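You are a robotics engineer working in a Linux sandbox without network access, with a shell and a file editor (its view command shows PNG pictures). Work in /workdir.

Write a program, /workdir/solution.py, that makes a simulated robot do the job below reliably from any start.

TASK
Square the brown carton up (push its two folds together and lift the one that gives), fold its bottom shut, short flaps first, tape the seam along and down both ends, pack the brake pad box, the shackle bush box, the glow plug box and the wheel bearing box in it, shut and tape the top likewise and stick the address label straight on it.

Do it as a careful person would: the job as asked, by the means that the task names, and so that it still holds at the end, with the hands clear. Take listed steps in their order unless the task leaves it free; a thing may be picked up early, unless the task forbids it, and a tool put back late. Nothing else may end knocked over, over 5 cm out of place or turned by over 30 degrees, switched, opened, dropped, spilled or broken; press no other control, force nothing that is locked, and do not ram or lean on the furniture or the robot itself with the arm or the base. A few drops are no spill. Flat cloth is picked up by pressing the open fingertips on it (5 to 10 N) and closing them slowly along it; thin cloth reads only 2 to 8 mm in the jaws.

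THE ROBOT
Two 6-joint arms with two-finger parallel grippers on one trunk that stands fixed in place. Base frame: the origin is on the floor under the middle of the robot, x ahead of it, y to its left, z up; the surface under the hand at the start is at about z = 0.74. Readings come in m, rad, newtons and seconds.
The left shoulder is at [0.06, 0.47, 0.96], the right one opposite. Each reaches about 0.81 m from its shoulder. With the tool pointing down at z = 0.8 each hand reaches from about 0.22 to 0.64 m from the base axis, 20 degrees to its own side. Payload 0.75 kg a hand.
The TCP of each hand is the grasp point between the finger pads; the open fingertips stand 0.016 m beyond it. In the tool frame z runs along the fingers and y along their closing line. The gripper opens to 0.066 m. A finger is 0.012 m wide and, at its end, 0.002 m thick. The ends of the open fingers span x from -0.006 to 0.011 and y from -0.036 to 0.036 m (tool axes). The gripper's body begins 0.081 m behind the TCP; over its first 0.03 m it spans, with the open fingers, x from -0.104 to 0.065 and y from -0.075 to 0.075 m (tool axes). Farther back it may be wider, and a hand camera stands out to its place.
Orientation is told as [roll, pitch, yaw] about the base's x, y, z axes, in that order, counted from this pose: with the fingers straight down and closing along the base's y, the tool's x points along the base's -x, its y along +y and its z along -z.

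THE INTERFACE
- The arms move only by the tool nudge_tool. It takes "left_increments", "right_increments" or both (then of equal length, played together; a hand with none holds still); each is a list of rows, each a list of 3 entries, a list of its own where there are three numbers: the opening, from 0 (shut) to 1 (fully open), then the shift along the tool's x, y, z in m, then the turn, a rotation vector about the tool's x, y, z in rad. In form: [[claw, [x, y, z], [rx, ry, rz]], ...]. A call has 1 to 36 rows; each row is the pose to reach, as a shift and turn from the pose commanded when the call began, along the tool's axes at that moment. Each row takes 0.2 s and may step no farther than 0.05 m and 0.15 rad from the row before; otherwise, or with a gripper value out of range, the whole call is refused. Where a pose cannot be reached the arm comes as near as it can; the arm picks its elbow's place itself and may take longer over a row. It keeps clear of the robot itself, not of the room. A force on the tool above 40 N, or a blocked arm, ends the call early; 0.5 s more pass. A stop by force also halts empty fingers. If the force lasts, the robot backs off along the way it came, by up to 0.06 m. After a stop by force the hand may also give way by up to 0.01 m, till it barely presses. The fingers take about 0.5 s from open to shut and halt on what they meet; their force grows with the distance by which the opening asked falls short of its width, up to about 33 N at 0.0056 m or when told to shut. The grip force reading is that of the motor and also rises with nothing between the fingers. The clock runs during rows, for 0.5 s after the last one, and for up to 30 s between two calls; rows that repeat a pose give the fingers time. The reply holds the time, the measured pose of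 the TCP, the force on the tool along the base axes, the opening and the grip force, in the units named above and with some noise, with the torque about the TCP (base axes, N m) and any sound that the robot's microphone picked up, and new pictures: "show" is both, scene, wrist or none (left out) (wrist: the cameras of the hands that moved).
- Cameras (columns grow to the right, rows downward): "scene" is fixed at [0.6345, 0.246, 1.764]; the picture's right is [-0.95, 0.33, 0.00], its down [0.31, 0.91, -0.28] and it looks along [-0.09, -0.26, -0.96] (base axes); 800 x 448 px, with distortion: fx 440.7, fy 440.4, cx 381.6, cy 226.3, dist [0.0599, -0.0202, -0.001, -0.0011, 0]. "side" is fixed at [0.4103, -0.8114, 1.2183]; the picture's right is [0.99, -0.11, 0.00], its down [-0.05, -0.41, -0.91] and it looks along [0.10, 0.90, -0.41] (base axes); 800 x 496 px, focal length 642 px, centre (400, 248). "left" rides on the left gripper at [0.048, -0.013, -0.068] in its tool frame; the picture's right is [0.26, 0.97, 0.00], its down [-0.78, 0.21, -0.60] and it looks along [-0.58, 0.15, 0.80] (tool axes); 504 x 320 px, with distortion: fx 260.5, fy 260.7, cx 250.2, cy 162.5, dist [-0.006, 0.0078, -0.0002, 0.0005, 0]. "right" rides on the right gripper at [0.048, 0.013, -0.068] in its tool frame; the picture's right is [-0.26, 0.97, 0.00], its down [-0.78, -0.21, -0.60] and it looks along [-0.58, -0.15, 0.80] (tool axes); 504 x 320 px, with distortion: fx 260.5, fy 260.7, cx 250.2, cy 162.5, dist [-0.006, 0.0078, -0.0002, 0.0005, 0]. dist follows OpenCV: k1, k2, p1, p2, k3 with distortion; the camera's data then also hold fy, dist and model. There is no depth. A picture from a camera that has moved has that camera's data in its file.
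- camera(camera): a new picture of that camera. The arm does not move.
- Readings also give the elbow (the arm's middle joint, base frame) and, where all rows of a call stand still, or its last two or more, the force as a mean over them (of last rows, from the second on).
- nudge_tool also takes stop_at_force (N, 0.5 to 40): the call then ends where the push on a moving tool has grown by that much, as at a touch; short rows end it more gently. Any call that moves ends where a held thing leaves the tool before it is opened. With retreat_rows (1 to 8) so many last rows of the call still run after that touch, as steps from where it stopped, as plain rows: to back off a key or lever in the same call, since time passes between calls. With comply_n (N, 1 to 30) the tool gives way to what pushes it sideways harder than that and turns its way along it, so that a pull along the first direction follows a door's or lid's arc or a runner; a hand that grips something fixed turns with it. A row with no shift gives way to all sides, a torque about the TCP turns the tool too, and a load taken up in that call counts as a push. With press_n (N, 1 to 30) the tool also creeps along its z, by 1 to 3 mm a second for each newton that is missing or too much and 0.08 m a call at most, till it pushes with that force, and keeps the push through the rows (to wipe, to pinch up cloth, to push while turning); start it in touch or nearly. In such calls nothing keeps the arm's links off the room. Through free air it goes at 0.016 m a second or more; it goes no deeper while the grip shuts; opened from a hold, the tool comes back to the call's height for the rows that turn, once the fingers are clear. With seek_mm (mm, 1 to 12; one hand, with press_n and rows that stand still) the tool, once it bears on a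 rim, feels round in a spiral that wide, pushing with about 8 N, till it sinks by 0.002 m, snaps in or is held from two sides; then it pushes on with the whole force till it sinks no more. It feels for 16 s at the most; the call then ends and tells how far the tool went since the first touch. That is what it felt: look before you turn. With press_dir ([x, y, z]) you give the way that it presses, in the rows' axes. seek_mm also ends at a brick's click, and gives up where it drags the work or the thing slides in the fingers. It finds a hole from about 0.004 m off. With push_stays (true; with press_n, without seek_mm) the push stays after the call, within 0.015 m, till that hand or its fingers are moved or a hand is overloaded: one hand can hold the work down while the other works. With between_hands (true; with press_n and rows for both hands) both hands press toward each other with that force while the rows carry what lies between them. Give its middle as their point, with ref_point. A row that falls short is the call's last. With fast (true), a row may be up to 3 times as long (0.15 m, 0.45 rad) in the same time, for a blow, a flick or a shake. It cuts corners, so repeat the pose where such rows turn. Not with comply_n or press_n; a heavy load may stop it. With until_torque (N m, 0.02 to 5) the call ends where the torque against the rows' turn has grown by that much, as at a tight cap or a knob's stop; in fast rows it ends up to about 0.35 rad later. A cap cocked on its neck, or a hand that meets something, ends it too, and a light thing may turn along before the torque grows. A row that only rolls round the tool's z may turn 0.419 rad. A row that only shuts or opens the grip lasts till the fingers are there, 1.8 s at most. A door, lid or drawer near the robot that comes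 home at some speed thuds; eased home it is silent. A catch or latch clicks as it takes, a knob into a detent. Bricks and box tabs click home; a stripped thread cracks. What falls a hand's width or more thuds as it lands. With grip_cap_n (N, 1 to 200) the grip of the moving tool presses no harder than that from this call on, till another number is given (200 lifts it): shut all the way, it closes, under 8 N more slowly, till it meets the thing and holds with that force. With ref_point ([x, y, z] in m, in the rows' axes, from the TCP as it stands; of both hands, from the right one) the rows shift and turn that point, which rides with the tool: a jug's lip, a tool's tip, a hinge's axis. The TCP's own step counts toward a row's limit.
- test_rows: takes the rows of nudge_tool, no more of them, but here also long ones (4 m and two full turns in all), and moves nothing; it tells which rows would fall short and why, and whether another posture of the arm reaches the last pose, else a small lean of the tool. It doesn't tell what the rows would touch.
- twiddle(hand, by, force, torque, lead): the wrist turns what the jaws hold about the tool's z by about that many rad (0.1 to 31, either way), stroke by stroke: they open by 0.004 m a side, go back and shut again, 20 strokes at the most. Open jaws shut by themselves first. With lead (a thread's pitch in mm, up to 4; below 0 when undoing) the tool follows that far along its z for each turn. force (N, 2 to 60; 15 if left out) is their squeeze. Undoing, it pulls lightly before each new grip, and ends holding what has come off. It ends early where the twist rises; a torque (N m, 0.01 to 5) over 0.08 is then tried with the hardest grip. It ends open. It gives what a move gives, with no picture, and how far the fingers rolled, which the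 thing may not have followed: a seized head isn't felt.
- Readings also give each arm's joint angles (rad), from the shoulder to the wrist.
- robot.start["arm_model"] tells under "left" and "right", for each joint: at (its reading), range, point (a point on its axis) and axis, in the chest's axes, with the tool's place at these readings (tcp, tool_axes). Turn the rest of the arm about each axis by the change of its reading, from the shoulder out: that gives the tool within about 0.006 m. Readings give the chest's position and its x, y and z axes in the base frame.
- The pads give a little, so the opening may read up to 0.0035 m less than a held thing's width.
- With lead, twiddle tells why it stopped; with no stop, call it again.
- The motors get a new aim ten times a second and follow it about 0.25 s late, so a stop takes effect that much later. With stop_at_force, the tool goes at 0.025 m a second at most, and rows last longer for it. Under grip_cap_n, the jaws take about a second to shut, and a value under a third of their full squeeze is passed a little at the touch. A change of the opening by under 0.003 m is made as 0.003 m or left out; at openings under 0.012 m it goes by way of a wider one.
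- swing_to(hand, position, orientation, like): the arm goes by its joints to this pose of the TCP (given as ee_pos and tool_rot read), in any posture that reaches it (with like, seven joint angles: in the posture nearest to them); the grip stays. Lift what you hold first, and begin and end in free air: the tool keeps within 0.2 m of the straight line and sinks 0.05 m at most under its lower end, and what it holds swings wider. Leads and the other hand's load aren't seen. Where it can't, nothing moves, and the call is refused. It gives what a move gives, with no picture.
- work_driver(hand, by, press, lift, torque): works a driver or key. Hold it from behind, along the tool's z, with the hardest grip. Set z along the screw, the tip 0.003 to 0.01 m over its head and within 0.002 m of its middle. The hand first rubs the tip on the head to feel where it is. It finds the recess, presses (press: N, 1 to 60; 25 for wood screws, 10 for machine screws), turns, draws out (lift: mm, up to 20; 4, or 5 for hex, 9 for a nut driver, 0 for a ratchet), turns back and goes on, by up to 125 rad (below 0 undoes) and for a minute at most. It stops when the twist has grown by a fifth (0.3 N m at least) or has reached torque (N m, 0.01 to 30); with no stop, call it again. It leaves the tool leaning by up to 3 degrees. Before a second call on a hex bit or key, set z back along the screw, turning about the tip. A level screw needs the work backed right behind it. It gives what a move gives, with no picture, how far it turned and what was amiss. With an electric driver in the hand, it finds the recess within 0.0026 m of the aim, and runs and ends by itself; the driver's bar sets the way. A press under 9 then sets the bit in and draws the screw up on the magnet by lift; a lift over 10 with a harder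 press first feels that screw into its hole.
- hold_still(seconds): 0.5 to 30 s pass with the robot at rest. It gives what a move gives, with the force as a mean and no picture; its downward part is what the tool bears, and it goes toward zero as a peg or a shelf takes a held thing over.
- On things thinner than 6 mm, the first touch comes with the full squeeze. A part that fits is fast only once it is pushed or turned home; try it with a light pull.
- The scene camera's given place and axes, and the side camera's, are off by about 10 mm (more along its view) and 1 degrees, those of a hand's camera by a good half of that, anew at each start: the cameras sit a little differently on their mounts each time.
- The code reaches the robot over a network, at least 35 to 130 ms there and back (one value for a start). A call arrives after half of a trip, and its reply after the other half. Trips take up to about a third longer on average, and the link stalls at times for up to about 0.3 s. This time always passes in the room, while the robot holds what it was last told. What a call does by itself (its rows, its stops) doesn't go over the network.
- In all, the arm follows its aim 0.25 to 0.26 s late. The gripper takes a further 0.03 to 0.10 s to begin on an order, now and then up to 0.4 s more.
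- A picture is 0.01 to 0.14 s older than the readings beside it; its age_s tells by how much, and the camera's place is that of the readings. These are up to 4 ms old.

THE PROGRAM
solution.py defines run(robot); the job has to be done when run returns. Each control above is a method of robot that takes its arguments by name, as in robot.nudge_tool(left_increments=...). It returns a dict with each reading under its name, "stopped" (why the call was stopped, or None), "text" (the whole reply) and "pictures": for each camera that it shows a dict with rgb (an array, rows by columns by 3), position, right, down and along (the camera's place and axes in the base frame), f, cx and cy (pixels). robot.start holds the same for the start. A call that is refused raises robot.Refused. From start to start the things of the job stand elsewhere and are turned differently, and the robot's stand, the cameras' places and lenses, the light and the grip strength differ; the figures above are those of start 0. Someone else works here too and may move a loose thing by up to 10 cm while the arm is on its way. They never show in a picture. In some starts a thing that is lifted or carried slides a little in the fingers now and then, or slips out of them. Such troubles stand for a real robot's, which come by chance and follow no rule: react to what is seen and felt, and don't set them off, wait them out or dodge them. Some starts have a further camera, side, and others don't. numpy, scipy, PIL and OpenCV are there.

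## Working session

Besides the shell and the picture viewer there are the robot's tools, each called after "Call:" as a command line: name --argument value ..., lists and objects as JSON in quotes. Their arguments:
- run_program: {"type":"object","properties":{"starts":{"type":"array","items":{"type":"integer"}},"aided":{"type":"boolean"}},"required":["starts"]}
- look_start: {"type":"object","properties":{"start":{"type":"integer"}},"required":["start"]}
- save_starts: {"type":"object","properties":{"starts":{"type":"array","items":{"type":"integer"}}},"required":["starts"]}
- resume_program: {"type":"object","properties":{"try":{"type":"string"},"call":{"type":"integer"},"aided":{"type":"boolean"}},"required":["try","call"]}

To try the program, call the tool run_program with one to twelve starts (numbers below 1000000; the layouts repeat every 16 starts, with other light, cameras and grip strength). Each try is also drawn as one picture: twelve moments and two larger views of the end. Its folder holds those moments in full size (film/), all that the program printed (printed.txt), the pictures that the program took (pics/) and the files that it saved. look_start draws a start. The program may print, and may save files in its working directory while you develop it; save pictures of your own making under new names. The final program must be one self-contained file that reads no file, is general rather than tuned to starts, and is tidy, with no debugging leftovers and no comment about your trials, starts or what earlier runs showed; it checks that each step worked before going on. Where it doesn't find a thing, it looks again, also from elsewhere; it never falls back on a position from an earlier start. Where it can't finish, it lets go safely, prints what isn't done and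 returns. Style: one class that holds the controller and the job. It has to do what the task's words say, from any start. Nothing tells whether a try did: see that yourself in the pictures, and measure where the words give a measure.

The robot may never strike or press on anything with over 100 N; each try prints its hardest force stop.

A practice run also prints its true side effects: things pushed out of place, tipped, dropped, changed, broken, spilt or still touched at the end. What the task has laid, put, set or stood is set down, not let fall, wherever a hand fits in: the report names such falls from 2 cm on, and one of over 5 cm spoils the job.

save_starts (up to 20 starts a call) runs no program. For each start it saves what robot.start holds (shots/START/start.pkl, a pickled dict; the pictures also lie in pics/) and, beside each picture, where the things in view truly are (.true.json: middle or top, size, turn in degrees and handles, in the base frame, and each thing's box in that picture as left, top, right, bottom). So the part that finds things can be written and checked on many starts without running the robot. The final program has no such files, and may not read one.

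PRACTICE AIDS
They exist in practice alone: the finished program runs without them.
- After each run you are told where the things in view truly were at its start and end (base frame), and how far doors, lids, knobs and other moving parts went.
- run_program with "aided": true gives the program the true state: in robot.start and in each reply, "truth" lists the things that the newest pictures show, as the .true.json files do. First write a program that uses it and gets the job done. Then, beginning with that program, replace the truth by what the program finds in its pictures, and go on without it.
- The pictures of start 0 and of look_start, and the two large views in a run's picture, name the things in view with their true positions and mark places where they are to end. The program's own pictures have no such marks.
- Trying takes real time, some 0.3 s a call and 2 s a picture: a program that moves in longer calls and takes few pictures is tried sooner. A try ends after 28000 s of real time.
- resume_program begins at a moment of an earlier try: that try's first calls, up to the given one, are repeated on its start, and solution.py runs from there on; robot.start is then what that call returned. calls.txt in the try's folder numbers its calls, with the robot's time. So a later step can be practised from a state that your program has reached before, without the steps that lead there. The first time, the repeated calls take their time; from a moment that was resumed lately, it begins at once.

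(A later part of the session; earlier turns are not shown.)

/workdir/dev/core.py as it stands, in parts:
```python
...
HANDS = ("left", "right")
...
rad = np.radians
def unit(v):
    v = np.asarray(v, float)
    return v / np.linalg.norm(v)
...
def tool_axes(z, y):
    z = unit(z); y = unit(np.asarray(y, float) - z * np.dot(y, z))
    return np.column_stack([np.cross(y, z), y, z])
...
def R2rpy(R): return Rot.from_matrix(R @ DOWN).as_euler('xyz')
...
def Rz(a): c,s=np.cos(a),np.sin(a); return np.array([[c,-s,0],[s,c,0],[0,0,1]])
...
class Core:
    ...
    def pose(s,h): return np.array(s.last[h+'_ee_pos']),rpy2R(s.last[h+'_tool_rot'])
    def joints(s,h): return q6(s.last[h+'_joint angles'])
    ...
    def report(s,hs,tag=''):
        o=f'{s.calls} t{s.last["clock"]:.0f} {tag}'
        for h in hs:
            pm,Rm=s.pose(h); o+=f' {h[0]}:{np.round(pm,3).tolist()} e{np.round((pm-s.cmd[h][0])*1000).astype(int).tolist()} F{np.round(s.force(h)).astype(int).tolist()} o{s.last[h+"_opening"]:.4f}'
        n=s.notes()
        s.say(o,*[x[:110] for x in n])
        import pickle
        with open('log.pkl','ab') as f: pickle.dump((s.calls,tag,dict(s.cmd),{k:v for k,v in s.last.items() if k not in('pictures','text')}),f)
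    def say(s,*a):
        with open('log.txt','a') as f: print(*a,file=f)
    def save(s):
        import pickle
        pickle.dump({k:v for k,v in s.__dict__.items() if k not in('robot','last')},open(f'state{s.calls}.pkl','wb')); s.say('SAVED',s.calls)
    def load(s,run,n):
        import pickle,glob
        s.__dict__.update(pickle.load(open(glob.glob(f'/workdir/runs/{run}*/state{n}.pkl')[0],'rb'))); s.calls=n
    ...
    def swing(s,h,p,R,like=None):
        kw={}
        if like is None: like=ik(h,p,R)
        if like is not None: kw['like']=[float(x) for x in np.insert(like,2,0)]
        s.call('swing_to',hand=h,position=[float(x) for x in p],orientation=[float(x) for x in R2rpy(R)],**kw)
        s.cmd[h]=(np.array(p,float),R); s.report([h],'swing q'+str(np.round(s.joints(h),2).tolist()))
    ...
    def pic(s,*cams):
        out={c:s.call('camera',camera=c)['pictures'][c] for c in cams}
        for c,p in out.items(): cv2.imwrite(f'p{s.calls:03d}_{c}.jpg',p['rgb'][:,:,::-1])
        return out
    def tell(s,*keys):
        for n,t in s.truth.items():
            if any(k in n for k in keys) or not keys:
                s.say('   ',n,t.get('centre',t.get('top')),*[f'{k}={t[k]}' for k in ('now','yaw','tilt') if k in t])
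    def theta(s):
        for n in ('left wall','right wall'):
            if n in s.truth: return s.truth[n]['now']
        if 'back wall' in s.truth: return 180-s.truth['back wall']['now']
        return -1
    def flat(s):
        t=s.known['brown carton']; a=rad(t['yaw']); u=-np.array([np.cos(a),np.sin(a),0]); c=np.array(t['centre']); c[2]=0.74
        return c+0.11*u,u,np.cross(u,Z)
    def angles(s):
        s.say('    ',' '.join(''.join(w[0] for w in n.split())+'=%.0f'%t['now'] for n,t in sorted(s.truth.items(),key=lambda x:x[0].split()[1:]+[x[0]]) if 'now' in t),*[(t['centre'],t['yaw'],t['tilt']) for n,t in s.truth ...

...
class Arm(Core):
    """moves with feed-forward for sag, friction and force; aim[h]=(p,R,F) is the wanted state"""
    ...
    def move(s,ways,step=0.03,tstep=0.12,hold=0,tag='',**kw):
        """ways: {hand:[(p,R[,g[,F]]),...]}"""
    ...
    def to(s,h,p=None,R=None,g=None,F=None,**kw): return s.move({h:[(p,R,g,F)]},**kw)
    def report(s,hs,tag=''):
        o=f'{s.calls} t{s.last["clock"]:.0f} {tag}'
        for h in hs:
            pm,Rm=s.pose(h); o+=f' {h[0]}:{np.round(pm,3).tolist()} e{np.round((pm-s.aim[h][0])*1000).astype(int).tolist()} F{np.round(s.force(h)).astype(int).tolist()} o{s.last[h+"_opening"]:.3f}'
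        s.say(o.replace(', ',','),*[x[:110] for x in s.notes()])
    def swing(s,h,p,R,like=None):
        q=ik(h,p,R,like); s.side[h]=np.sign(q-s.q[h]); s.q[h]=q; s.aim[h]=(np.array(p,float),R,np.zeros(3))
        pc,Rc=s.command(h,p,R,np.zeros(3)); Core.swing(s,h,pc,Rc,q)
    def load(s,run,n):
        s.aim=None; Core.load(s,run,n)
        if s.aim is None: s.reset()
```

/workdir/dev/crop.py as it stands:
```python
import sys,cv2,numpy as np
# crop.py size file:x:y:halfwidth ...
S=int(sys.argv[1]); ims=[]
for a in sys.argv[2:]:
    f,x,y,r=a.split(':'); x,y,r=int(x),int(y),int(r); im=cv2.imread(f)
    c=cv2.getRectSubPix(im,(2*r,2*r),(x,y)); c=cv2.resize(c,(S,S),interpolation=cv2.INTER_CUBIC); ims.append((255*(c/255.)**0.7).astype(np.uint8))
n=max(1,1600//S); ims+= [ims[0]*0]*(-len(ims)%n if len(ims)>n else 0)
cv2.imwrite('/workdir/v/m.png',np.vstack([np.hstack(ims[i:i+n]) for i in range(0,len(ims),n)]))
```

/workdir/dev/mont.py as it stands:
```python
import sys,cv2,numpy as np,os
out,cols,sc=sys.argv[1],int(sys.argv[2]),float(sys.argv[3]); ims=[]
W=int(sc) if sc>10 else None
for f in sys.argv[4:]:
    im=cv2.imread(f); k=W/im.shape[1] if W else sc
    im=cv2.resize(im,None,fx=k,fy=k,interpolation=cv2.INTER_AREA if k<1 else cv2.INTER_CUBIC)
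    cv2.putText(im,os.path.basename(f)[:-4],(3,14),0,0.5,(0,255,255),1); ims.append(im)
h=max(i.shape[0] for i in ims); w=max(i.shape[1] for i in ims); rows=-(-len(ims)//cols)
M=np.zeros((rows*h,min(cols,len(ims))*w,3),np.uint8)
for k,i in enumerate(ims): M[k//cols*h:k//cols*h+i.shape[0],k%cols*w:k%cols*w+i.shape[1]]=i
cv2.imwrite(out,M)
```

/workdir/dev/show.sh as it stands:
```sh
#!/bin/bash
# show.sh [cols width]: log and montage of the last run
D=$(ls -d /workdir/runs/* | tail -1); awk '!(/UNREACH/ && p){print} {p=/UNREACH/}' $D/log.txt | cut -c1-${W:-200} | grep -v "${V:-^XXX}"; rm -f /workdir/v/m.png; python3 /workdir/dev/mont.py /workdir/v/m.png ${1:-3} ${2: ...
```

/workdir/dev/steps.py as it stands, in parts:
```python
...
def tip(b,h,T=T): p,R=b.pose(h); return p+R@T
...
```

```bash
cd /workdir; dev/show.sh 3 400
```

```text
26 t81  r:[0.443,-0.324,0.883] e[3,1,7] F[1,1,-1] o0.000
27 t85  r:[0.458,-0.258,0.822] e[3,3,7] F[1,-1,2] o0.066
     bbf=0 lbf=0 rbf=-0 ltf=0 rtf=-0 bw=155 lw=25 rw=25 ([0.466, -0.027, 0.742], -90.0, 0)
29 t86  l:[0.45,0.101,0.755] e[0,2,0] F[4,-2,-3] o0.000 r:[0.462,-0.237,0.823] e[7,4,8] F[-2,-4,2] o0.066
     bbf=0 lbf=0 rbf=-0 btf=0 ltf=0 rtf=-0 bw=151 lw=29 rw=29 ([0.466, -0.025, 0.742], -89.0, 0)
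31 t89  l:[0.452,0.068,0.755] e[2,3,0] F[-6,7,0] o0.000 r:[0.458,-0.212,0.892] e[3,4,10] F[0,-2,-4] o0.066
     bbf=0 lbf=0 rbf=-0 btf=0 ltf=0 rtf=-0 bw=124 lw=56 rw=56 ([0.465, -0.06, 0.751], -91.0, 4)
33 t91  l:[0.455,0.046,0.754] e[5,4,1] F[5,1,-1] o0.000 r:[0.464,-0.196,0.914] e[9,-6,14] F[-4,-8,2] o0.066
     bbf=0 lbf=0 rbf=-0 btf=0 ltf=0 rtf=-0 bw=109 lw=71 rw=71 ([0.468, -0.083, 0.758], -91.0, 7)
SAVED 34
35 t93  r:[0.471,-0.19,0.915] e[16,-19,11] F[-4,-15,17] o0.066
     bbf=0 lbf=0 rbf=-0 btf=0 ltf=0 rtf=-0 bw=108 lw=73 rw=73 ([0.47, -0.081, 0.757], -91.0, 8)
37 t95  l:[0.453,0.071,0.883] e[3,0,11] F[0,0,-4] o0.000
     bbf=0 lbf=0 rbf=-0 btf=0 ltf=0 rtf=-0 bw=136 lw=44 rw=44 ([0.467, 0.003, 0.756], -92.0, 7)
SAVED 38
```

```bash
cd /workdir; python3 dev/crop.py 520 runs/040*/p032_side.jpg:380:250:170 runs/040*/p034_side.jpg:380:250:170 runs/040*/p036_side.jpg:380:250:170
```

```text
[ WARN:0@0.010] global loadsave.cpp:275 findDecoder imread_('runs/040*/p032_side.jpg'): can't open/read file: check file path/integrity
bash:  4349 Segmentation fault         python3 dev/crop.py 520 runs/040*/p032_side.jpg:380:250:170 runs/040*/p034_side.jpg:380:250:170 runs/040*/p036_side.jpg:380:250:170
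```

View /workdir/v/m.png

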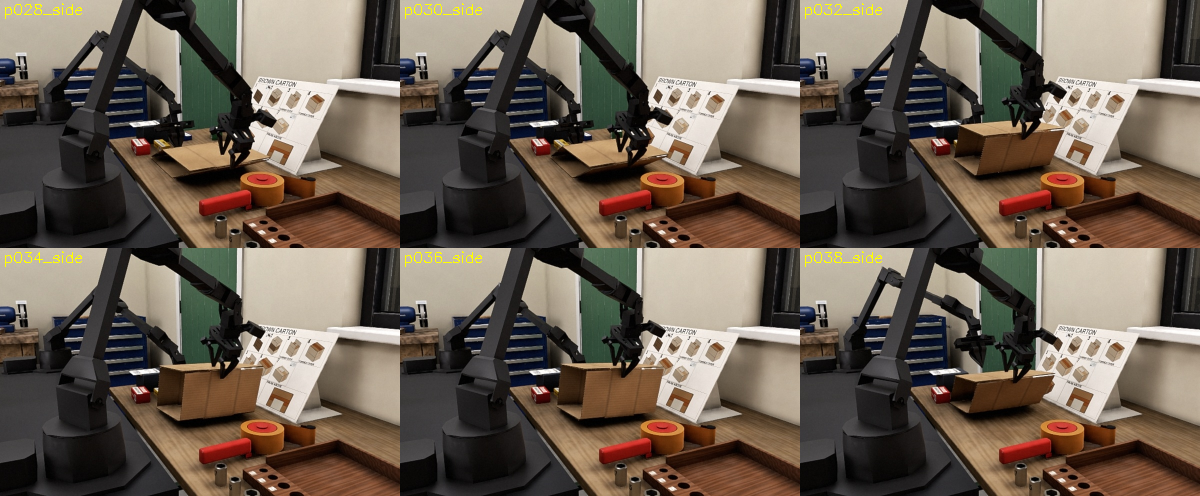

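```bash
cd /workdir; cat > solution.py <<'EOF'
import sys; sys.path.insert(0,'/workdir/dev')
from steps import *
def run(robot):
    b=Arm(robot); b.load('040',34); b.report(HANDS); b.pic('scene','left','right','side'); b.tell('wall')
    b.say(b.joints('left'),b.joints('right'),b.last['left_tool_rot'],b.last['right_tool_rot'],R2rpy(b.aim['right'][1]))
EOF
sed -i 's/for a in sys.argv\[2:\]/for a in sys.argv[2:]/' dev/crop.py; cat dev/crop.py
```

```text
import sys,cv2,numpy as np
# crop.py size file:x:y:halfwidth ...
S=int(sys.argv[1]); ims=[]
for a in sys.argv[2:]:
    f,x,y,r=a.split(':'); x,y,r=int(x),int(y),int(r); im=cv2.imread(f)
    c=cv2.getRectSubPix(im,(2*r,2*r),(x,y)); c=cv2.resize(c,(S,S),interpolation=cv2.INTER_CUBIC); ims.append((255*(c/255.)**0.7).astype(np.uint8))
n=max(1,1600//S); ims+= [ims[0]*0]*(-len(ims)%n if len(ims)>n else 0)
cv2.imwrite('/workdir/v/m.png',np.vstack([np.hstack(ims[i:i+n]) for i in range(0,len(ims),n)]))
```

Call:
resume_program --try "040_start12" --call 36 --aided true

```text
start 12: the program ran to its end; ended at 94 s after 4 calls; force stops 0; side effects: carton right is still touched; carton back is still touched; carton left is still touched; picture: runs/041_start12/film.png
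truly, at the start (base frame, m): brown carton middle [0.455, -0.025, 0.742], turned -90.0 degrees; brake pad box middle [0.33, 0.177, 0.759], turned -94.0 degrees; brown carton inside top [0.41, -0.025, 0.818], turned -90.0 degrees; shackle bush box middle [0.678, 0.224, 0.76], turned 68.0 degrees; glow plug box middle [0.415, 0.177, 0.752], turned -91.0 degrees; wheel bearing box middle [0.542, 0.268, 0.751], turned 94.0 degrees; address label middle [0.39, 0.317, 0.815], turned -90.0 degrees; brown carton front bottom flap middle [0.366, -0.025, 0.742], turned to 0.0 degrees (shut 90.0, open 0.0); brown carton left bottom flap middle [0.37, 0.01, 0.748], turned to 0.0 degrees (shut 90.0, open 0.0); brown carton back bottom flap middle [0.366, -0.175, 0.751], turned to 0.0 degrees (shut 90.0, open 0.0); brown carton left wall middle [0.455, 0.01, 0.748], turned to 2.0 degrees (shut 90.0, open 0.0); brown carton back wall middle [0.455, -0.175, 0.751], turned to 178.0 degrees (shut 90.0, open 0.0); brown carton right bottom flap middle [0.37, -0.21, 0.744], turned to -0.0 degrees (shut 90.0, open 0.0); brown carton right wall middle [0.455, -0.21, 0.744], turned to 2.0 degrees (shut 90.0, open 0.0); brown carton left top flap middle [0.54, 0.01, 0.748], turned to 0.0 degrees (shut 90.0, open 0.0); brown carton front top flap middle [0.544, -0.025, 0.742], turned to 0.0 degrees (shut 90.0, open 0.0)
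truly, at the end (base frame, m): brown carton middle [0.47, -0.081, 0.757], turned -91.0 degrees; brake pad box middle [0.33, 0.177, 0.759], turned -94.0 degrees; shackle bush box middle [0.678, 0.224, 0.76], turned 68.0 degrees; glow plug box middle [0.415, 0.177, 0.752], turned -91.0 degrees; wheel bearing box middle [0.542, 0.268, 0.751], turned 94.0 degrees; address label middle [0.39, 0.317, 0.815], turned -90.0 degrees; brown carton left wall middle [0.476, 0.016, 0.821], turned to 72.6 degrees (shut 90.0, open 0.0); brown carton right wall middle [0.473, -0.206, 0.845], turned to 72.6 degrees (shut 90.0, open 0.0); brown carton back wall middle [0.479, -0.109, 0.908], turned to 107.5 degrees (shut 90.0, open 0.0); brown carton left bottom flap middle [0.391, 0.018, 0.826], turned to 0.0 degrees (shut 90.0, open 0.0); brown carton right bottom flap middle [0.388, -0.204, 0.85], turned to -0.0 degrees (shut 90.0, open 0.0); brown carton back bottom flap middle [0.391, -0.107, 0.914], turned to 0.0 degrees (shut 90.0, open 0.0); brown carton right top flap middle [0.558, -0.208, 0.839], turned to -0.0 degrees (shut 90.0, open 0.0); brown carton left top flap middle [0.561, 0.014, 0.815], turned to 0.0 degrees (shut 90.0, open 0.0); brown carton back top flap middle [0.568, -0.111, 0.902], turned to 0.0 degrees (shut 90.0, open 0.0); brown carton front bottom flap middle [0.381, -0.079, 0.763], turned to 0.1 degrees (shut 90.0, open 0.0)
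truly, parts that move: brown carton front bottom flap turns from 90 (shut) to 0 (open) degrees: 0 at the start, 0 to 0.1 on the way, 0.1 at the end; brown carton left bottom flap turns from 90 (shut) to 0 (open) degrees: 0 at the start, 0 to 0 on the way, 0 at the end; brown carton back bottom flap turns from 90 (shut) to 0 (open) degrees: 0 at the start, 0 to 0 on the way, 0 at the end; brown carton left wall turns from 90 (shut) to 0 (open) degrees: 2 at the start, 2 to 72.6 on the way, 72.6 at the end; brown carton back wall turns from 90 (shut) to 0 (open) degrees: 178 at the start, 107.5 to 178 on the way, 107.5 at the end; brown carton right bottom flap turns from 90 (shut) to 0 (open) degrees: -0 at the start, -0 to -0 on the way, -0 at the end; brown carton right wall turns from 90 (shut) to 0 (open) degrees: 2 at the start, 2 to 72.6 on the way, 72.6 at the end; brown carton left top flap turns from 90 (shut) to 0 (open) degrees: 0 at the start, 0 to 0 on the way, 0 at the end
```

```bash
cd /workdir; dev/show.sh 2 700
```

```text
34 t93  l:[0.456,0.048,0.754] e[6,6,1] F[5,0,-2] o0.000 r:[0.471,-0.19,0.915] e[16,0,14] F[-4,-14,17] o0.066 taken
    left wall [0.476, 0.016, 0.821] now=72.6
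    right wall [0.473, -0.206, 0.845] now=72.6
    back wall [0.479, -0.109, 0.908] now=107.5
[0.686 0.88  1.328 0.648 0.688 1.805] [0.51  0.44  1.468 0.253 1.091 0.438] [-0.002, 0.522, 1.578] [0.272, -0.017, -0.031] [2.61799388e-01 0.00000000e+00 5.55111512e-17]
```

View /workdir/v/m.png

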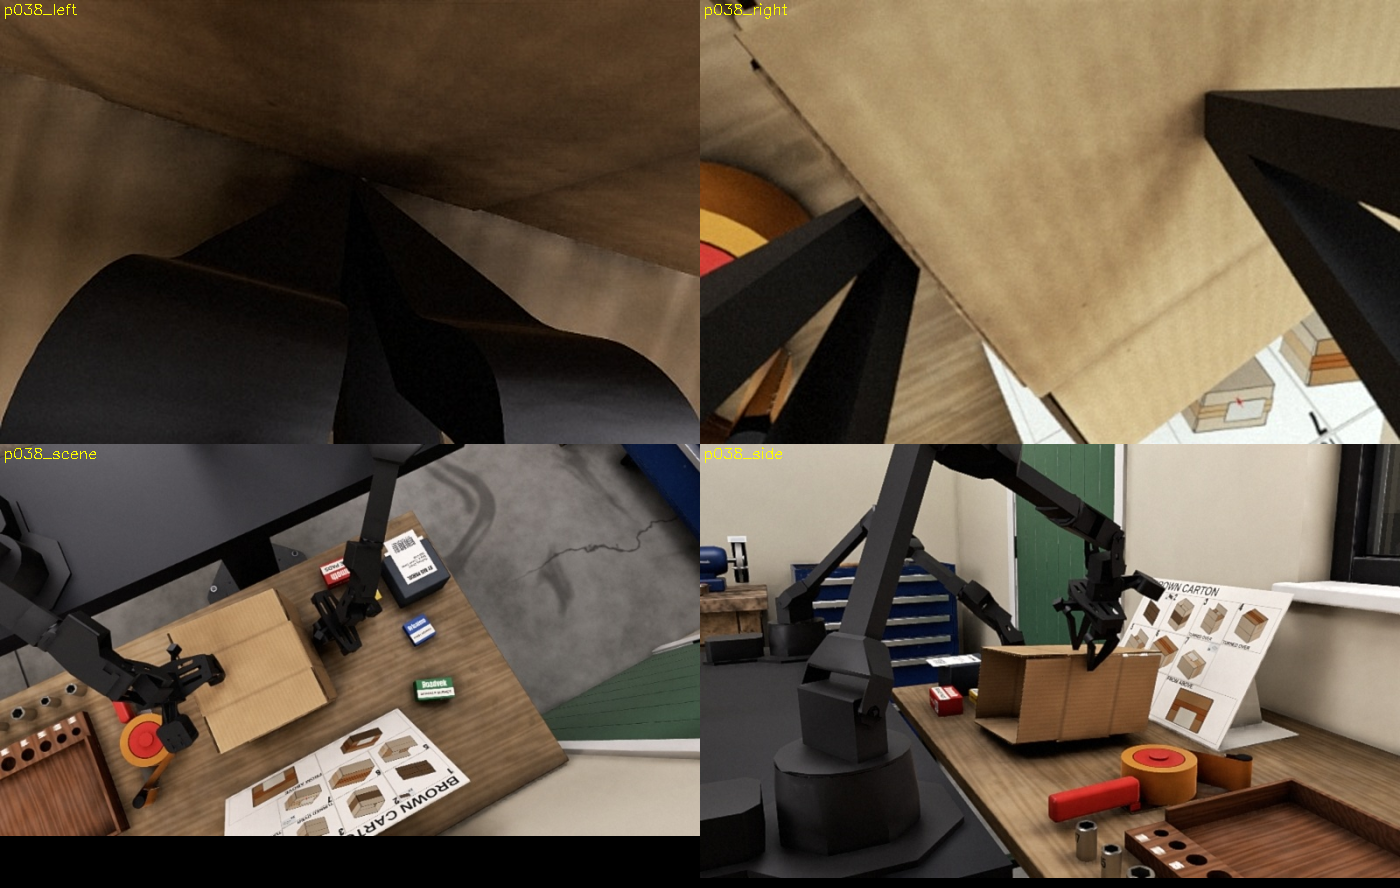

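```bash
cd /workdir; cat >> dev/steps.py <<'EOF'

def tilted(u,t,y): return tool_axes(-Z*np.cos(rad(t))+u*np.sin(rad(t)),y)
def square(b,LF,u,v,look):
    T=np.array([0.0095,0,0.016]); RF=LF-0.37*u; b.grip={h:0 for h in HANDS}
    e=lambda th:-u*np.cos(rad(th))+Z*np.sin(rad(th))
    def L(p,F,t=10): R=tilted(u,-t,-v); return (p-R@T,R,0,F)
    def Rr(p,F,t=-4): R=tilted(u,t,v); return (p-R@T,R,0,F)
    b.move({'left':[L(LF+0.012*u+0.08*Z,0*Z)],'right':[Rr(RF-0.012*u+0.08*Z,0*Z)]},step=0.04)
    b.move({'left':[L(LF+0.012*u,-5*Z)],'right':[Rr(RF-0.012*u,-5*Z)]},step=0.015,hold=1)
    hl=tip(b,'left',T)[2]-0.74; hr=tip(b,'right',T)[2]-0.74
    b.move({'left':[L(LF+hl*Z,-6*u-6*Z)],'right':[Rr(RF+hr*Z,6*u-2*Z)]},step=0.01,hold=1)
    l0=tip(b,'left',T); r0=tip(b,'right',T); b.say(np.round(l0-LF,4),np.round(r0-RF,4))
    def arc(th,F,tl=10,tr=0,out=0):
        r=r0+0.15*(u+e(th)-0.035*Z)-out*u
        return L(l0,-F*u-6*Z,tl),Rr(r,F*unit(l0-r),tr)
    def do(*w,step=0.012,**k): b.move({'left':[x[0] for x in w],'right':[x[1] for x in w]},step=step,hold=1,**k)
    do(arc(12,10,10,-4),arc(12,21,10,-4),arc(12,21,10,-2),arc(12,21,10,0),arc(12,21,10,2),arc(12,21,10,4),arc(12,15,10,-2)); look()
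    do(arc(22,8,10,-3),arc(30,5,10,-3),arc(40,3,12,-3),arc(50,2,15,-3),arc(58,2,20,-3)); look()
    do(*[arc(t,0,20,0,0.012) for t in (50,40,30,18,8)],step=0.02); look(); b.save()
    A=np.array([0.005,-0.033,0.016]); H=r0+0.15*u
    sh=lambda th:-u*0.06*np.clip((th-40)/35,0,1)
    def hook(th,F,d=0*Z):
        R=tilted(u,np.interp(th,[30,70],[18,26]),u); return (H+sh(th)+0.15*e(th)+np.interp(th,[30,60,90],[0.004,0.004,0])*u-0.008*Z+d-R@A,R,1,F)
    def back(th,F): return L(l0+sh(th),F,np.clip(th-55,20,33))
    p,R=b.pose('right'); b.move({'right':[(p-0.015*u,R,0,0*Z),(p-0.02*u+0.09*Z,R)]},step=0.03)
    b.move({'right':[hook(19,0*Z,0.06*Z-0.03*u),hook(19,0*Z,-0.02*u)]},step=0.02); look()
    do(*[(back(t,-2*u-5*Z),hook(t,f*u)) for t,f in ((19,3),(25,3),(30,3),(40,2),(50,2),(60,1.5))]); look()
    do(*[(back(t,-1*u-4*Z),hook(t,1*u)) for t in (68,75,82,91)]); look(); b.save()
    do((back(91,-1*u-3*Z),hook(91,1*u-15*Z,-0.017*Z)),step=0.006); look()
    a=b.aim['left']; b.move({'left':[(a[0]+0.02*u+0.004*Z,None,0,0*Z),(a[0]+0.03*u+0.12*Z,None)]},hold=1); look(); b.save()
EOF
cat > solution.py <<'EOF'
import sys; sys.path.insert(0,'/workdir/dev')
from steps import *
def run(robot):
    b=Arm(robot); LF,u,v=b.flat()
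    def look(*c): b.pic(*(c or ('side',))); b.angles()
    square(b,LF,u,v,look)
EOF
sed -i 's/im=cv2.imread(f)/im=cv2.imread(__import__("glob").glob(f)[0])/' dev/crop.py
```

```text
(no output)
```

Call:
run_program --starts '[12]' --aided true

```text
start 12: the program ran to its end; ended at 33 s after 20 calls; force stops 1, the hardest at 40 N; side effects: carton right is still touched; carton back is still touched; picture: runs/042_start12/film.png
truly, at the start (base frame, m): brown carton middle [0.455, -0.025, 0.742], turned -90.0 degrees; brake pad box middle [0.33, 0.177, 0.759], turned -94.0 degrees; brown carton inside top [0.41, -0.025, 0.818], turned -90.0 degrees; shackle bush box middle [0.678, 0.224, 0.76], turned 68.0 degrees; glow plug box middle [0.415, 0.177, 0.752], turned -91.0 degrees; wheel bearing box middle [0.542, 0.268, 0.751], turned 94.0 degrees; address label middle [0.39, 0.317, 0.815], turned -90.0 degrees; brown carton front bottom flap middle [0.366, -0.025, 0.742], turned to 0.0 degrees (shut 90.0, open 0.0); brown carton left bottom flap middle [0.37, 0.01, 0.748], turned to 0.0 degrees (shut 90.0, open 0.0); brown carton back bottom flap middle [0.366, -0.175, 0.751], turned to 0.0 degrees (shut 90.0, open 0.0); brown carton left wall middle [0.455, 0.01, 0.748], turned to 2.0 degrees (shut 90.0, open 0.0); brown carton back wall middle [0.455, -0.175, 0.751], turned to 178.0 degrees (shut 90.0, open 0.0); brown carton right bottom flap middle [0.37, -0.21, 0.744], turned to -0.0 degrees (shut 90.0, open 0.0); brown carton right wall middle [0.455, -0.21, 0.744], turned to 2.0 degrees (shut 90.0, open 0.0); brown carton left top flap middle [0.54, 0.01, 0.748], turned to 0.0 degrees (shut 90.0, open 0.0); brown carton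 front top flap middle [0.544, -0.025, 0.742], turned to 0.0 degrees (shut 90.0, open 0.0)
truly, at the end (base frame, m): brown carton middle [0.468, -0.07, 0.742], turned -91.0 degrees; brake pad box middle [0.33, 0.177, 0.759], turned -94.0 degrees; brown carton inside top [0.423, -0.069, 0.819], turned -91.0 degrees; shackle bush box middle [0.678, 0.224, 0.76], turned 68.0 degrees; glow plug box middle [0.415, 0.177, 0.752], turned -91.0 degrees; wheel bearing box middle [0.542, 0.268, 0.751], turned 94.0 degrees; address label middle [0.39, 0.317, 0.815], turned -90.0 degrees; brown carton left wall middle [0.47, 0.038, 0.819], turned to 87.5 degrees (shut 90.0, open 0.0); brown carton back wall middle [0.468, -0.077, 0.895], turned to 92.5 degrees (shut 90.0, open 0.0); brown carton right wall middle [0.465, -0.185, 0.819], turned to 87.5 degrees (shut 90.0, open 0.0); brown carton left bottom flap middle [0.385, 0.04, 0.819], turned to 0.0 degrees (shut 90.0, open 0.0); brown carton left top flap middle [0.555, 0.036, 0.819], turned to -0.0 degrees (shut 90.0, open 0.0); brown carton back top flap middle [0.556, -0.079, 0.895], turned to 0.0 degrees (shut 90.0, open 0.0); brown carton right top flap middle [0.55, -0.187, 0.818], turned to -0.0 degrees (shut 90.0, open 0.0); brown carton back bottom flap middle [0.379, -0.075, 0.895], turned to 0.0 degrees (shut 90.0, open 0.0); brown carton right bottom flap middle [0.38, -0.183, 0.818], turned to -0.0 degrees (shut 90.0, open 0.0)
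truly, parts that move: brown carton front bottom flap turns from 90 (shut) to 0 (open) degrees: 0 at the start, 0 to 0 on the way, 0 at the end; brown carton left bottom flap turns from 90 (shut) to 0 (open) degrees: 0 at the start, 0 to 0 on the way, 0 at the end; brown carton back bottom flap turns from 90 (shut) to 0 (open) degrees: 0 at the start, 0 to 0 on the way, 0 at the end; brown carton left wall turns from 90 (shut) to 0 (open) degrees: 2 at the start, 2 to 89.3 on the way, 87.5 at the end; brown carton back wall turns from 90 (shut) to 0 (open) degrees: 178 at the start, 90.7 to 178 on the way, 92.5 at the end; brown carton right bottom flap turns from 90 (shut) to 0 (open) degrees: -0 at the start, -0 to -0 on the way, -0 at the end; brown carton right wall turns from 90 (shut) to 0 (open) degrees: 2 at the start, 2 to 89.3 on the way, 87.5 at the end; brown carton left top flap turns from 90 (shut) to 0 (open) degrees: 0 at the start, 0 to 0 on the way, -0 at the end
```

```bash
cd /workdir; dev/show.sh 4 400
```

```text
1 t3  l:[0.453,0.107,0.833] e[-2,-3,-1] F[-6,4,1] o0.000 r:[0.455,-0.306,0.833] e[0,-1,-4] F[0,0,2] o0.000
2 t6  l:[0.45,0.111,0.756] e[-5,2,1] F[-8,7,15] o0.000 r:[0.454,-0.304,0.755] e[-1,2,-2] F[-2,-1,13] o0.000
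3 t7  l:[0.453,0.102,0.755] e[-2,5,0] F[-6,13,11] o0.000 r:[0.456,-0.298,0.755] e[1,-5,0] F[-8,-13,13] o0.000
[-0.0021  0.0048  0.0011] [ 0.0012 -0.0047 -0.0016]
4 t10  l:[0.451,0.102,0.755] e[-2,0,0] F[7,10,5] o0.000 r:[0.457,-0.29,0.779] e[1,5,-1] F[-6,-17,2] o0.000
     fbf=0 lbf=0 rbf=-0 ltf=-0 rtf=-0 bw=168 lw=12 rw=12 ([0.455, -0.023, 0.742], -90.0, 0)
6 t14  l:[0.452,0.108,0.755] e[-1,4,2] F[1,2,8] o0.000 r:[0.457,-0.229,0.874] e[0,-1,-3] F[-6,-6,0] o0.000
     fbf=0 lbf=0 rbf=-0 btf=-0 ltf=-0 rtf=-0 bw=125 lw=55 rw=55 ([0.456, -0.019, 0.743], -90.0, 1)
8 t16  l:[0.452,0.108,0.755] e[0,4,2] F[-1,1,5] o0.000 r:[0.457,-0.307,0.766] e[1,3,-4] F[-2,1,5] o0.000
     fbf=0 lbf=0 rbf=-0 ltf=-0 rtf=-0 bw=164 lw=16 rw=16 ([0.457, -0.019, 0.742], -90.0, 0)
SAVED 9
10 t18  r:[0.46,-0.324,0.855] e[4,2,-2] F[0,0,-3] o0.000
11 t22  r:[0.462,-0.27,0.802] e[1,1,-3] F[1,0,2] o0.066
     lbf=0 rbf=-0 btf=-0 ltf=-0 rtf=-0 bw=164 lw=16 rw=16 ([0.457, -0.019, 0.742], -90.0, 0)
13 t26  l:[0.464,0.081,0.754] e[12,11,2] F[-6,12,12] o0.000 r:[0.464,-0.223,0.887] e[2,-2,-1] F[0,-2,-3] o0.066
     bbf=0 lbf=0 rbf=-0 btf=-0 ltf=-0 rtf=-0 bw=127 lw=53 rw=53 ([0.465, -0.047, 0.743], -92.0, 0)
15 t28  l:[0.466,0.058,0.754] e[13,11,4] F[5,4,5] o0.000 r:[0.469,-0.175,0.917] e[7,-1,8] F[-5,-5,9] o0.066
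     bbf=0 lbf=0 rbf=-0 btf=-0 ltf=-0 rtf=-0 bw=95 lw=85 rw=85 ([0.468, -0.071, 0.744], -92.0, 1)
SAVED 16
17 t31  l:[0.465,0.058,0.754] e[12,11,4] F[0,0,2] o0.000 r:[0.468,-0.164,0.919] e[6,10,27] F[-1,0,4] o0.066 stopped in row 5 (right hand): the force on the tool passed its limit at 40 N (the readings 
     bbf=0 lbf=0 rbf=-0 btf=-0 ltf=-0 rtf=-0 bw=91 lw=89 rw=89 ([0.468, -0.071, 0.744], -91.0, 1)
19 t33  l:[0.467,0.085,0.885] e[3,-3,11] F[-1,-1,-3] o0.000
     bbf=0 lbf=0 rbf=-0 btf=0 ltf=-0 rtf=-0 bw=92 lw=88 rw=88 ([0.468, -0.07, 0.742], -91.0, 0)
SAVED 20
```

```bash
cd /workdir; cat > solution.py <<'EOF'
import sys; sys.path.insert(0,'/workdir/dev')
from steps import *
def run(robot):
    b=Arm(robot); b.load('042',20); LF,u,v=b.flat(); T=np.array([0.005,0,0.016])
    def look(*c): b.pic(*(c or ('side',))); b.angles()
    look('right','side')
    for k in range(3):
        a=b.aim['right']; b.to('right',a[0]+0.15*rad(90.5-b.theta())*u,F=-18*Z,hold=1,step=0.005); look()
        if abs(b.theta()-90.5)<1.5: break
    b.save(); LF,u,v=b.flat()
    H=LF-0.0505*v-0.002*u+0.095*Z
    d=lambda f:-v*np.cos(rad(f))-u*np.sin(rad(f)); n=lambda f:u*np.cos(rad(f))-v*np.sin(rad(f))
    def left(f,off=0.003,r=0.055,az=None):
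        az=rad(np.interp(f,[0,90,130],[15,45,60]) if az is None else az); el=rad(18)
        z=(-u*np.cos(az)+v*np.sin(az))*np.cos(el)-Z*np.sin(el); R=tool_axes(z,np.cross(z,-Z))
        if R[2,0]>0: R=R@Rz(np.pi)
        return (H+r*d(f)+off*n(f)-R@T,R,0)
    p,R,_=left(0,0.04); b.swing('left',p+0.04*Z,R)
    b.move({'left':[left(0,0.04),left(0),left(15)]},step=0.015,hold=1); look()
    b.move({'left':[left(f) for f in (30,45)]},step=0.015,hold=1); look()
    if b.theta()<70: return
    b.move({'left':[left(f) for f in (60,75,90)]},step=0.015,hold=1); look()
    b.move({'left':[left(f) for f in (105,120)]},step=0.015,hold=1); look('side','left'); b.save()
    b.move({'left':[left(f) for f in (105,90,70,50,30,10,0)]+[left(0,0.03)]},step=0.02,hold=1); look(); b.save()
    a=b.aim['right']; b.to('right',a[0]-0.02*u+0.003*Z,F=0*Z,hold=1); look()
    b.to('right',a[0]-0.08*u+0.01*Z,F=0*Z,hold=1,step=0.01); look()
EOF
```

```text
(no output)
```

Call:
resume_program --try "042_start12" --call 20 --aided true

```text
start 12: the program crashed; ended at 46 s after 9 calls; force stops 1, the hardest at 40 N; side effects: none; picture: runs/043_start12/film.png
truly, at the start (base frame, m): brown carton middle [0.455, -0.025, 0.742], turned -90.0 degrees; brake pad box middle [0.33, 0.177, 0.759], turned -94.0 degrees; brown carton inside top [0.41, -0.025, 0.818], turned -90.0 degrees; shackle bush box middle [0.678, 0.224, 0.76], turned 68.0 degrees; glow plug box middle [0.415, 0.177, 0.752], turned -91.0 degrees; wheel bearing box middle [0.542, 0.268, 0.751], turned 94.0 degrees; address label middle [0.39, 0.317, 0.815], turned -90.0 degrees; brown carton front bottom flap middle [0.366, -0.025, 0.742], turned to 0.0 degrees (shut 90.0, open 0.0); brown carton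 left bottom flap middle [0.37, 0.01, 0.748], turned to 0.0 degrees (shut 90.0, open 0.0); brown carton back bottom flap middle [0.366, -0.175, 0.751], turned to 0.0 degrees (shut 90.0, open 0.0); brown carton left wall middle [0.455, 0.01, 0.748], turned to 2.0 degrees (shut 90.0, open 0.0); brown carton back wall middle [0.455, -0.175, 0.751], turned to 178.0 degrees (shut 90.0, open 0.0); brown carton right bottom flap middle [0.37, -0.21, 0.744], turned to -0.0 degrees (shut 90.0, open 0.0); brown carton right wall middle [0.455, -0.21, 0.744], turned to 2.0 degrees (shut 90.0, open 0.0); brown carton left top flap middle [0.54, 0.01, 0.748], turned to 0.0 degrees (shut 90.0, open 0.0); brown carton front top flap middle [0.544, -0.025, 0.742], turned to 0.0 degrees (shut 90.0, open 0.0)
truly, at the end (base frame, m): brown carton middle [0.47, -0.007, 0.742], turned -91.0 degrees; brake pad box middle [0.33, 0.177, 0.759], turned -94.0 degrees; brown carton inside top [0.425, -0.006, 0.818], turned -91.0 degrees; shackle bush box middle [0.678, 0.224, 0.76], turned 68.0 degrees; glow plug box middle [0.415, 0.177, 0.752], turned -91.0 degrees; wheel bearing box middle [0.542, 0.268, 0.751], turned 94.0 degrees; address label middle [0.39, 0.317, 0.815], turned -90.0 degrees; brown carton left wall middle [0.471, 0.044, 0.79], turned to 36.5 degrees (shut 90.0, open 0.0); brown carton left top flap middle [0.556, 0.042, 0.79], turned to -0.0 degrees (shut 90.0, open 0.0); brown carton left bottom flap middle [0.386, 0.046, 0.79], turned to 0.0 degrees (shut 90.0, open 0.0); brown carton front top flap middle [0.559, -0.009, 0.742], turned to 0.2 degrees (shut 90.0, open 0.0); brown carton back wall middle [0.467, -0.127, 0.835], turned to 143.5 degrees (shut 90.0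, open 0.0); brown carton front bottom flap middle [0.381, -0.005, 0.742], turned to 0.0 degrees (shut 90.0, open 0.0); brown carton back top flap middle [0.556, -0.129, 0.835], turned to 0.0 degrees (shut 90.0, open 0.0); brown carton back bottom flap middle [0.379, -0.126, 0.835], turned to -0.0 degrees (shut 90.0, open 0.0); brown carton right wall middle [0.466, -0.178, 0.787], turned to 36.5 degrees (shut 90.0, open 0.0)
truly, parts that move: brown carton front bottom flap turns from 90 (shut) to 0 (open) degrees: 0 at the start, 0 to 0 on the way, 0 at the end; brown carton left bottom flap turns from 90 (shut) to 0 (open) degrees: 0 at the start, 0 to 0 on the way, 0 at the end; brown carton back bottom flap turns from 90 (shut) to 0 (open) degrees: 0 at the start, 0 to 0 on the way, -0 at the end; brown carton left wall turns from 90 (shut) to 0 (open) degrees: 2 at the start, 2 to 89.3 on the way, 36.5 at the end; brown carton back wall turns from 90 (shut) to 0 (open) degrees: 178 at the start, 90.7 to 178 on the way, 143.5 at the end; brown carton right bottom flap turns from 90 (shut) to 0 (open) degrees: -0 at the start, -0 to -0 on the way, -0 at the end; brown carton right wall turns from 90 (shut) to 0 (open) degrees: 2 at the start, 2 to 89.3 on the way, 36.5 at the end; brown carton left top flap turns from 90 (shut) to 0 (open) degrees: 0 at the start, 0 to 0 on the way, -0 at the end
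Traceback (most recent call last):
  File "solution.py", line 18, in run
    p,R,_=left(0,0.04); b.swing('left',p+0.04*Z,R)
                        ~~~~~~~^^^^^^^^^^^^^^^^^^^
  File "/workdir/dev/core.py", line 225, in swing
    pc,Rc=s.command(h,p,R,np.zeros(3)); Core.swing(s,h,pc,Rc,q)
                                        ~~~~~~~~~~^^^^^^^^^^^^^
  File "/workdir/dev/core.py", line 132, in swing
    s.call('swing_to',hand=h,position=[float(x) for x in p],orientation=[float(x) for x in R2rpy(R)],**kw)
    ~~~~~~^^^^^^^^^^^^^^^^^^^^^^^^^^^^^^^^^^^^^^^^^^^^^^^^^^^^^^^^^^^^^^^^^^^^^^^^^^^^^^^^^^^^^^^^^^^^^^^^
  File "/workdir/dev/core.py", line 58, in call
    r=getattr(s.robot,name)(**kw); s.calls+=1
Refused: it found no way there; nothing moved
```

```bash
cd /workdir; dev/show.sh 4 400
```

```text
     bbf=0 lbf=0 rbf=-0 btf=0 ltf=-0 rtf=-0 bw=92 lw=88 rw=88 ([0.468, -0.07, 0.742], -91.0, 0)
23 t35  r:[0.466,-0.164,0.9] e[-2,-8,-19] F[-5,-3,0] o0.066
     bbf=-0 lbf=0 rbf=-0 btf=0 ltf=-0 rtf=-0 bw=144 lw=36 rw=36 ([0.47, -0.007, 0.742], -91.0, 0)
25 t42  r:[0.468,-0.025,0.889] e[-3,-10,-30] F[-7,-6,-1] o0.066
     bbf=-0 fbf=0 lbf=0 btf=0 ftf=0 ltf=-0 bw=144 lw=36 rw=36 ([0.47, -0.007, 0.742], -91.0, 0)
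   UNREACHABLE right [0.472 0.063 0.919]
27 t46  r:[0.478,0.044,0.891] e[5,-82,-28] F[-3,-4,1] o0.066 right hand out of reach, approached as far as the arm can: row 16 (row 16: the arm is stretched; short by 0.02
     bbf=-0 fbf=0 lbf=0 btf=0 ftf=0 ltf=-0 bw=144 lw=36 rw=36 ([0.47, -0.007, 0.742], -91.0, 0)
SAVED 28
```

View /workdir/v/m.png

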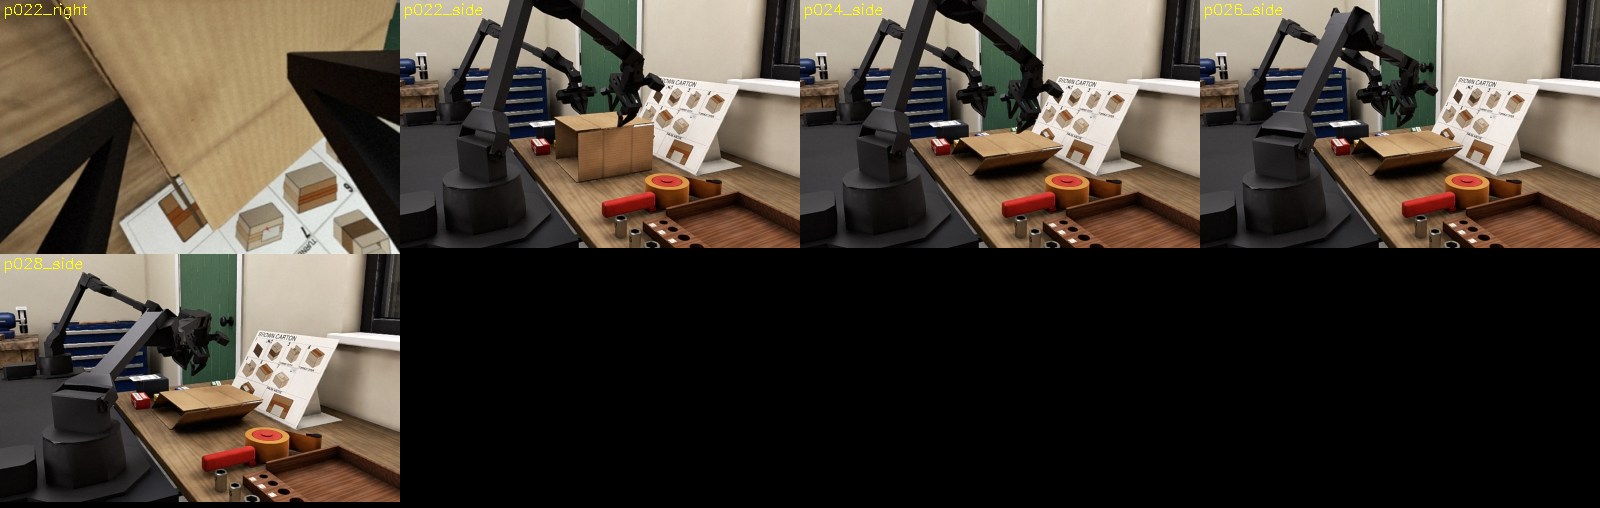

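```bash
cd /workdir; python3 - <<'EOF'
s=open('dev/steps.py').read()
i=s.index("    do(*[arc(t,0,20,0,0.012)")
s=s[:i]+'''    do(*[arc(t,0,20,0,0.012) for t in (50,40,30,18,8)],step=0.02); look(); b.l0,b.r0=l0,r0; b.save()
def raise_up(b,u,v,look):
    T=np.array([0.0095,0,0.016]); l0,r0=b.l0,b.r0
    e=lambda th:-u*np.cos(rad(th))+Z*np.sin(rad(th))
    def L(p,F,t=10): R=tilted(u,-t,-v); return (p-R@T,R,0,F)
    def do(*w,step=0.012,**k): b.move({'left':[x[0] for x in w],'right':[x[1] for x in w]},step=step,hold=1,**k)
    A=np.array([0.005,-0.033,0.016]); H=r0+0.15*u; H[2]=0.747
    sh=lambda th:-u*0.06*np.clip((th-40)/35,0,1)
    def hook(th,F,d=0*Z):
        t=np.interp(th,[20,60],[22,34]); R=tilted(u,t,u)
        return (H+sh(th)+0.15*e(th)-0.025*e(max(th,90-t))+d-R@A,R,1,F)
    def back(th,F): return L(l0+sh(th),F,np.clip(th-55,20,35))
    p,R=b.pose('right'); b.move({'right':[(p-0.015*u,R,0,0*Z),(p-0.02*u+0.09*Z,R)]},step=0.03)
    b.move({'right':[hook(15,0*Z,0.06*Z-0.03*u),hook(15,0*Z,-0.02*u)]},step=0.02); look()
    do(*[(back(t,-2*u-5*Z),hook(t,f*u)) for t,f in ((15,4),(20,4),(30,3),(40,2),(50,2),(60,1.5))]); look()
    do(*[(back(t,-1*u-4*Z),hook(t,1*u)) for t in (68,75,82,91)]); look(); b.save()
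    do((back(91,-1*u-3*Z),hook(91,1*u-15*Z,-0.012*Z)),step=0.006); look()
    a=b.aim['left']; b.move({'left':[(a[0]+0.02*u+0.004*Z,None,0,0*Z),(a[0]+0.03*u+0.12*Z,None)]},hold=1); look('right','side'); b.save()
'''
open('dev/steps.py','w').write(s)
EOF
cat > solution.py <<'EOF'
import sys; sys.path.insert(0,'/workdir/dev')
from steps import *
def run(robot):
    b=Arm(robot); LF,u,v=b.flat()
    def look(*c): b.pic(*(c or ('side',))); b.angles()
    square(b,LF,u,v,look); raise_up(b,u,v,look)
EOF
```

```text
(no output)
```

Call:
run_program --starts '[12]' --aided true

```text
start 12: the program ran to its end; ended at 33 s after 21 calls; force stops 0; side effects: carton back is still touched; carton right is still touched; picture: runs/044_start12/film.png
truly, at the start (base frame, m): brown carton middle [0.455, -0.025, 0.742], turned -90.0 degrees; brake pad box middle [0.33, 0.177, 0.759], turned -94.0 degrees; brown carton inside top [0.41, -0.025, 0.818], turned -90.0 degrees; shackle bush box middle [0.678, 0.224, 0.76], turned 68.0 degrees; glow plug box middle [0.415, 0.177, 0.752], turned -91.0 degrees; wheel bearing box middle [0.542, 0.268, 0.751], turned 94.0 degrees; address label middle [0.39, 0.317, 0.815], turned -90.0 degrees; brown carton front bottom flap middle [0.366, -0.025, 0.742], turned to 0.0 degrees (shut 90.0, open 0.0); brown carton left bottom flap middle [0.37, 0.01, 0.748], turned to 0.0 degrees (shut 90.0, open 0.0); brown carton back bottom flap middle [0.366, -0.175, 0.751], turned to 0.0 degrees (shut 90.0, open 0.0); brown carton left wall middle [0.455, 0.01, 0.748], turned to 2.0 degrees (shut 90.0, open 0.0); brown carton back wall middle [0.455, -0.175, 0.751], turned to 178.0 degrees (shut 90.0, open 0.0); brown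 carton right bottom flap middle [0.37, -0.21, 0.744], turned to -0.0 degrees (shut 90.0, open 0.0); brown carton right wall middle [0.455, -0.21, 0.744], turned to 2.0 degrees (shut 90.0, open 0.0); brown carton left top flap middle [0.54, 0.01, 0.748], turned to 0.0 degrees (shut 90.0, open 0.0); brown carton front top flap middle [0.544, -0.025, 0.742], turned to 0.0 degrees (shut 90.0, open 0.0)
truly, at the end (base frame, m): brown carton middle [0.446, -0.031, 0.778], turned -87.0 degrees; brake pad box middle [0.33, 0.177, 0.759], turned -94.0 degrees; brown carton inside top [0.401, -0.008, 0.85], turned -87.0 degrees; shackle bush box middle [0.678, 0.224, 0.76], turned 68.0 degrees; glow plug box middle [0.415, 0.177, 0.752], turned -91.0 degrees; wheel bearing box middle [0.542, 0.268, 0.751], turned 94.0 degrees; address label middle [0.39, 0.317, 0.815], turned -90.0 degrees; brown carton right wall middle [0.455, -0.193, 0.862], turned to 20.5 degrees (shut 90.0, open 0.0); brown carton back wall middle [0.453, -0.145, 0.877], turned to 159.5 degrees (shut 90.0, open 0.0); brown carton right top flap middle [0.54, -0.189, 0.862], turned to -0.0 degrees (shut 90.0, open 0.0); brown carton right bottom flap middle [0.37, -0.198, 0.862], turned to -0.0 degrees (shut 90.0, open 0.0); brown carton back top flap middle [0.541, -0.14, 0.877], turned to 0.0 degrees (shut 90.0, open 0.0); brown carton left wall middle [0.444, 0.017, 0.793], turned to 20.5 degrees (shut 90.0, open 0.0); brown carton back bottom flap middle [0.364, -0.15, 0.877], turned to 0.0 degrees (shut 90.0, open 0.0); brown carton left top flap middle [0.529, 0.021, 0.793], turned to 0.0 degrees (shut 90.0, open 0.0); brown carton left bottom flap middle [0.359, 0.012, 0.793], turned to 0.0 degrees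 (shut 90.0, open 0.0)
truly, parts that move: brown carton front bottom flap turns from 90 (shut) to 0 (open) degrees: 0 at the start, 0 to 0 on the way, 0 at the end; brown carton left bottom flap turns from 90 (shut) to 0 (open) degrees: 0 at the start, 0 to 0 on the way, 0 at the end; brown carton back bottom flap turns from 90 (shut) to 0 (open) degrees: 0 at the start, 0 to 0 on the way, 0 at the end; brown carton left wall turns from 90 (shut) to 0 (open) degrees: 2 at the start, 2 to 56.5 on the way, 20.5 at the end; brown carton back wall turns from 90 (shut) to 0 (open) degrees: 178 at the start, 123.5 to 178 on the way, 159.5 at the end; brown carton right bottom flap turns from 90 (shut) to 0 (open) degrees: -0 at the start, -0 to -0 on the way, -0 at the end; brown carton right wall turns from 90 (shut) to 0 (open) degrees: 2 at the start, 2 to 56.5 on the way, 20.5 at the end; brown carton left top flap turns from 90 (shut) to 0 (open) degrees: 0 at the start, 0 to 0 on the way, 0 at the end
```

```bash
cd /workdir; dev/show.sh 4 400 | tail -14
```

```text
SAVED 9
10 t18  r:[0.461,-0.322,0.854] e[3,2,-2] F[0,0,-3] o0.000
11 t23  r:[0.462,-0.267,0.786] e[0,0,-3] F[0,0,2] o0.066
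     lbf=0 rbf=-0 btf=0 ltf=0 rtf=-0 bw=164 lw=16 rw=16 ([0.456, -0.023, 0.742], -90.0, 0)
13 t26  l:[0.462,0.077,0.755] e[9,7,2] F[-3,10,12] o0.000 r:[0.463,-0.212,0.886] e[1,2,-1] F[4,1,-2] o0.066
     bbf=0 lbf=0 rbf=-0 btf=0 ltf=0 rtf=-0 bw=144 lw=36 rw=36 ([0.464, -0.05, 0.764], -91.0, 11)
15 t29  l:[0.461,0.052,0.753] e[8,6,5] F[4,1,4] o0.000 r:[0.473,-0.188,0.903] e[11,-12,-1] F[-7,-10,5] o0.066
     bbf=0 lbf=0 rbf=-0 btf=0 ltf=0 rtf=-0 bw=146 lw=34 rw=34 ([0.47, -0.07, 0.784], -88.0, 22)
SAVED 16
17 t30  l:[0.461,0.054,0.753] e[8,8,5] F[0,5,6] o0.000 r:[0.474,-0.198,0.881] e[12,-22,-10] F[1,-12,15] o0.066
     bbf=0 lbf=0 rbf=-0 btf=0 ltf=0 rtf=-0 bw=149 lw=31 rw=31 ([0.47, -0.07, 0.775], -89.0, 18)
19 t32  l:[0.453,0.076,0.866] e[0,0,-2] F[-1,0,-3] o0.000
     bbf=0 lbf=0 rbf=-0 btf=0 ltf=0 rtf=-0 bw=160 lw=20 rw=20 ([0.446, -0.031, 0.778], -87.0, 19)
SAVED 21
```

```bash
cd /workdir; python3 - <<'EOF'
s=open('dev/steps.py').read()
s=s.replace("t=np.interp(th,[20,60],[22,34])","t=np.interp(th,[45,70],[14,27])").replace("-0.025*e(max(th,90-t))","-0.018*e(max(th,90-t))")
open('dev/steps.py','w').write(s)
EOF
cat > solution.py <<'EOF'
import sys; sys.path.insert(0,'/workdir/dev')
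from steps import *
def run(robot):
    b=Arm(robot); b.load('044',9); LF,u,v=b.flat()
    def look(*c): b.pic(*(c or ('side',))); b.angles()
    raise_up(b,u,v,look)
EOF
```

```text
(no output)
```

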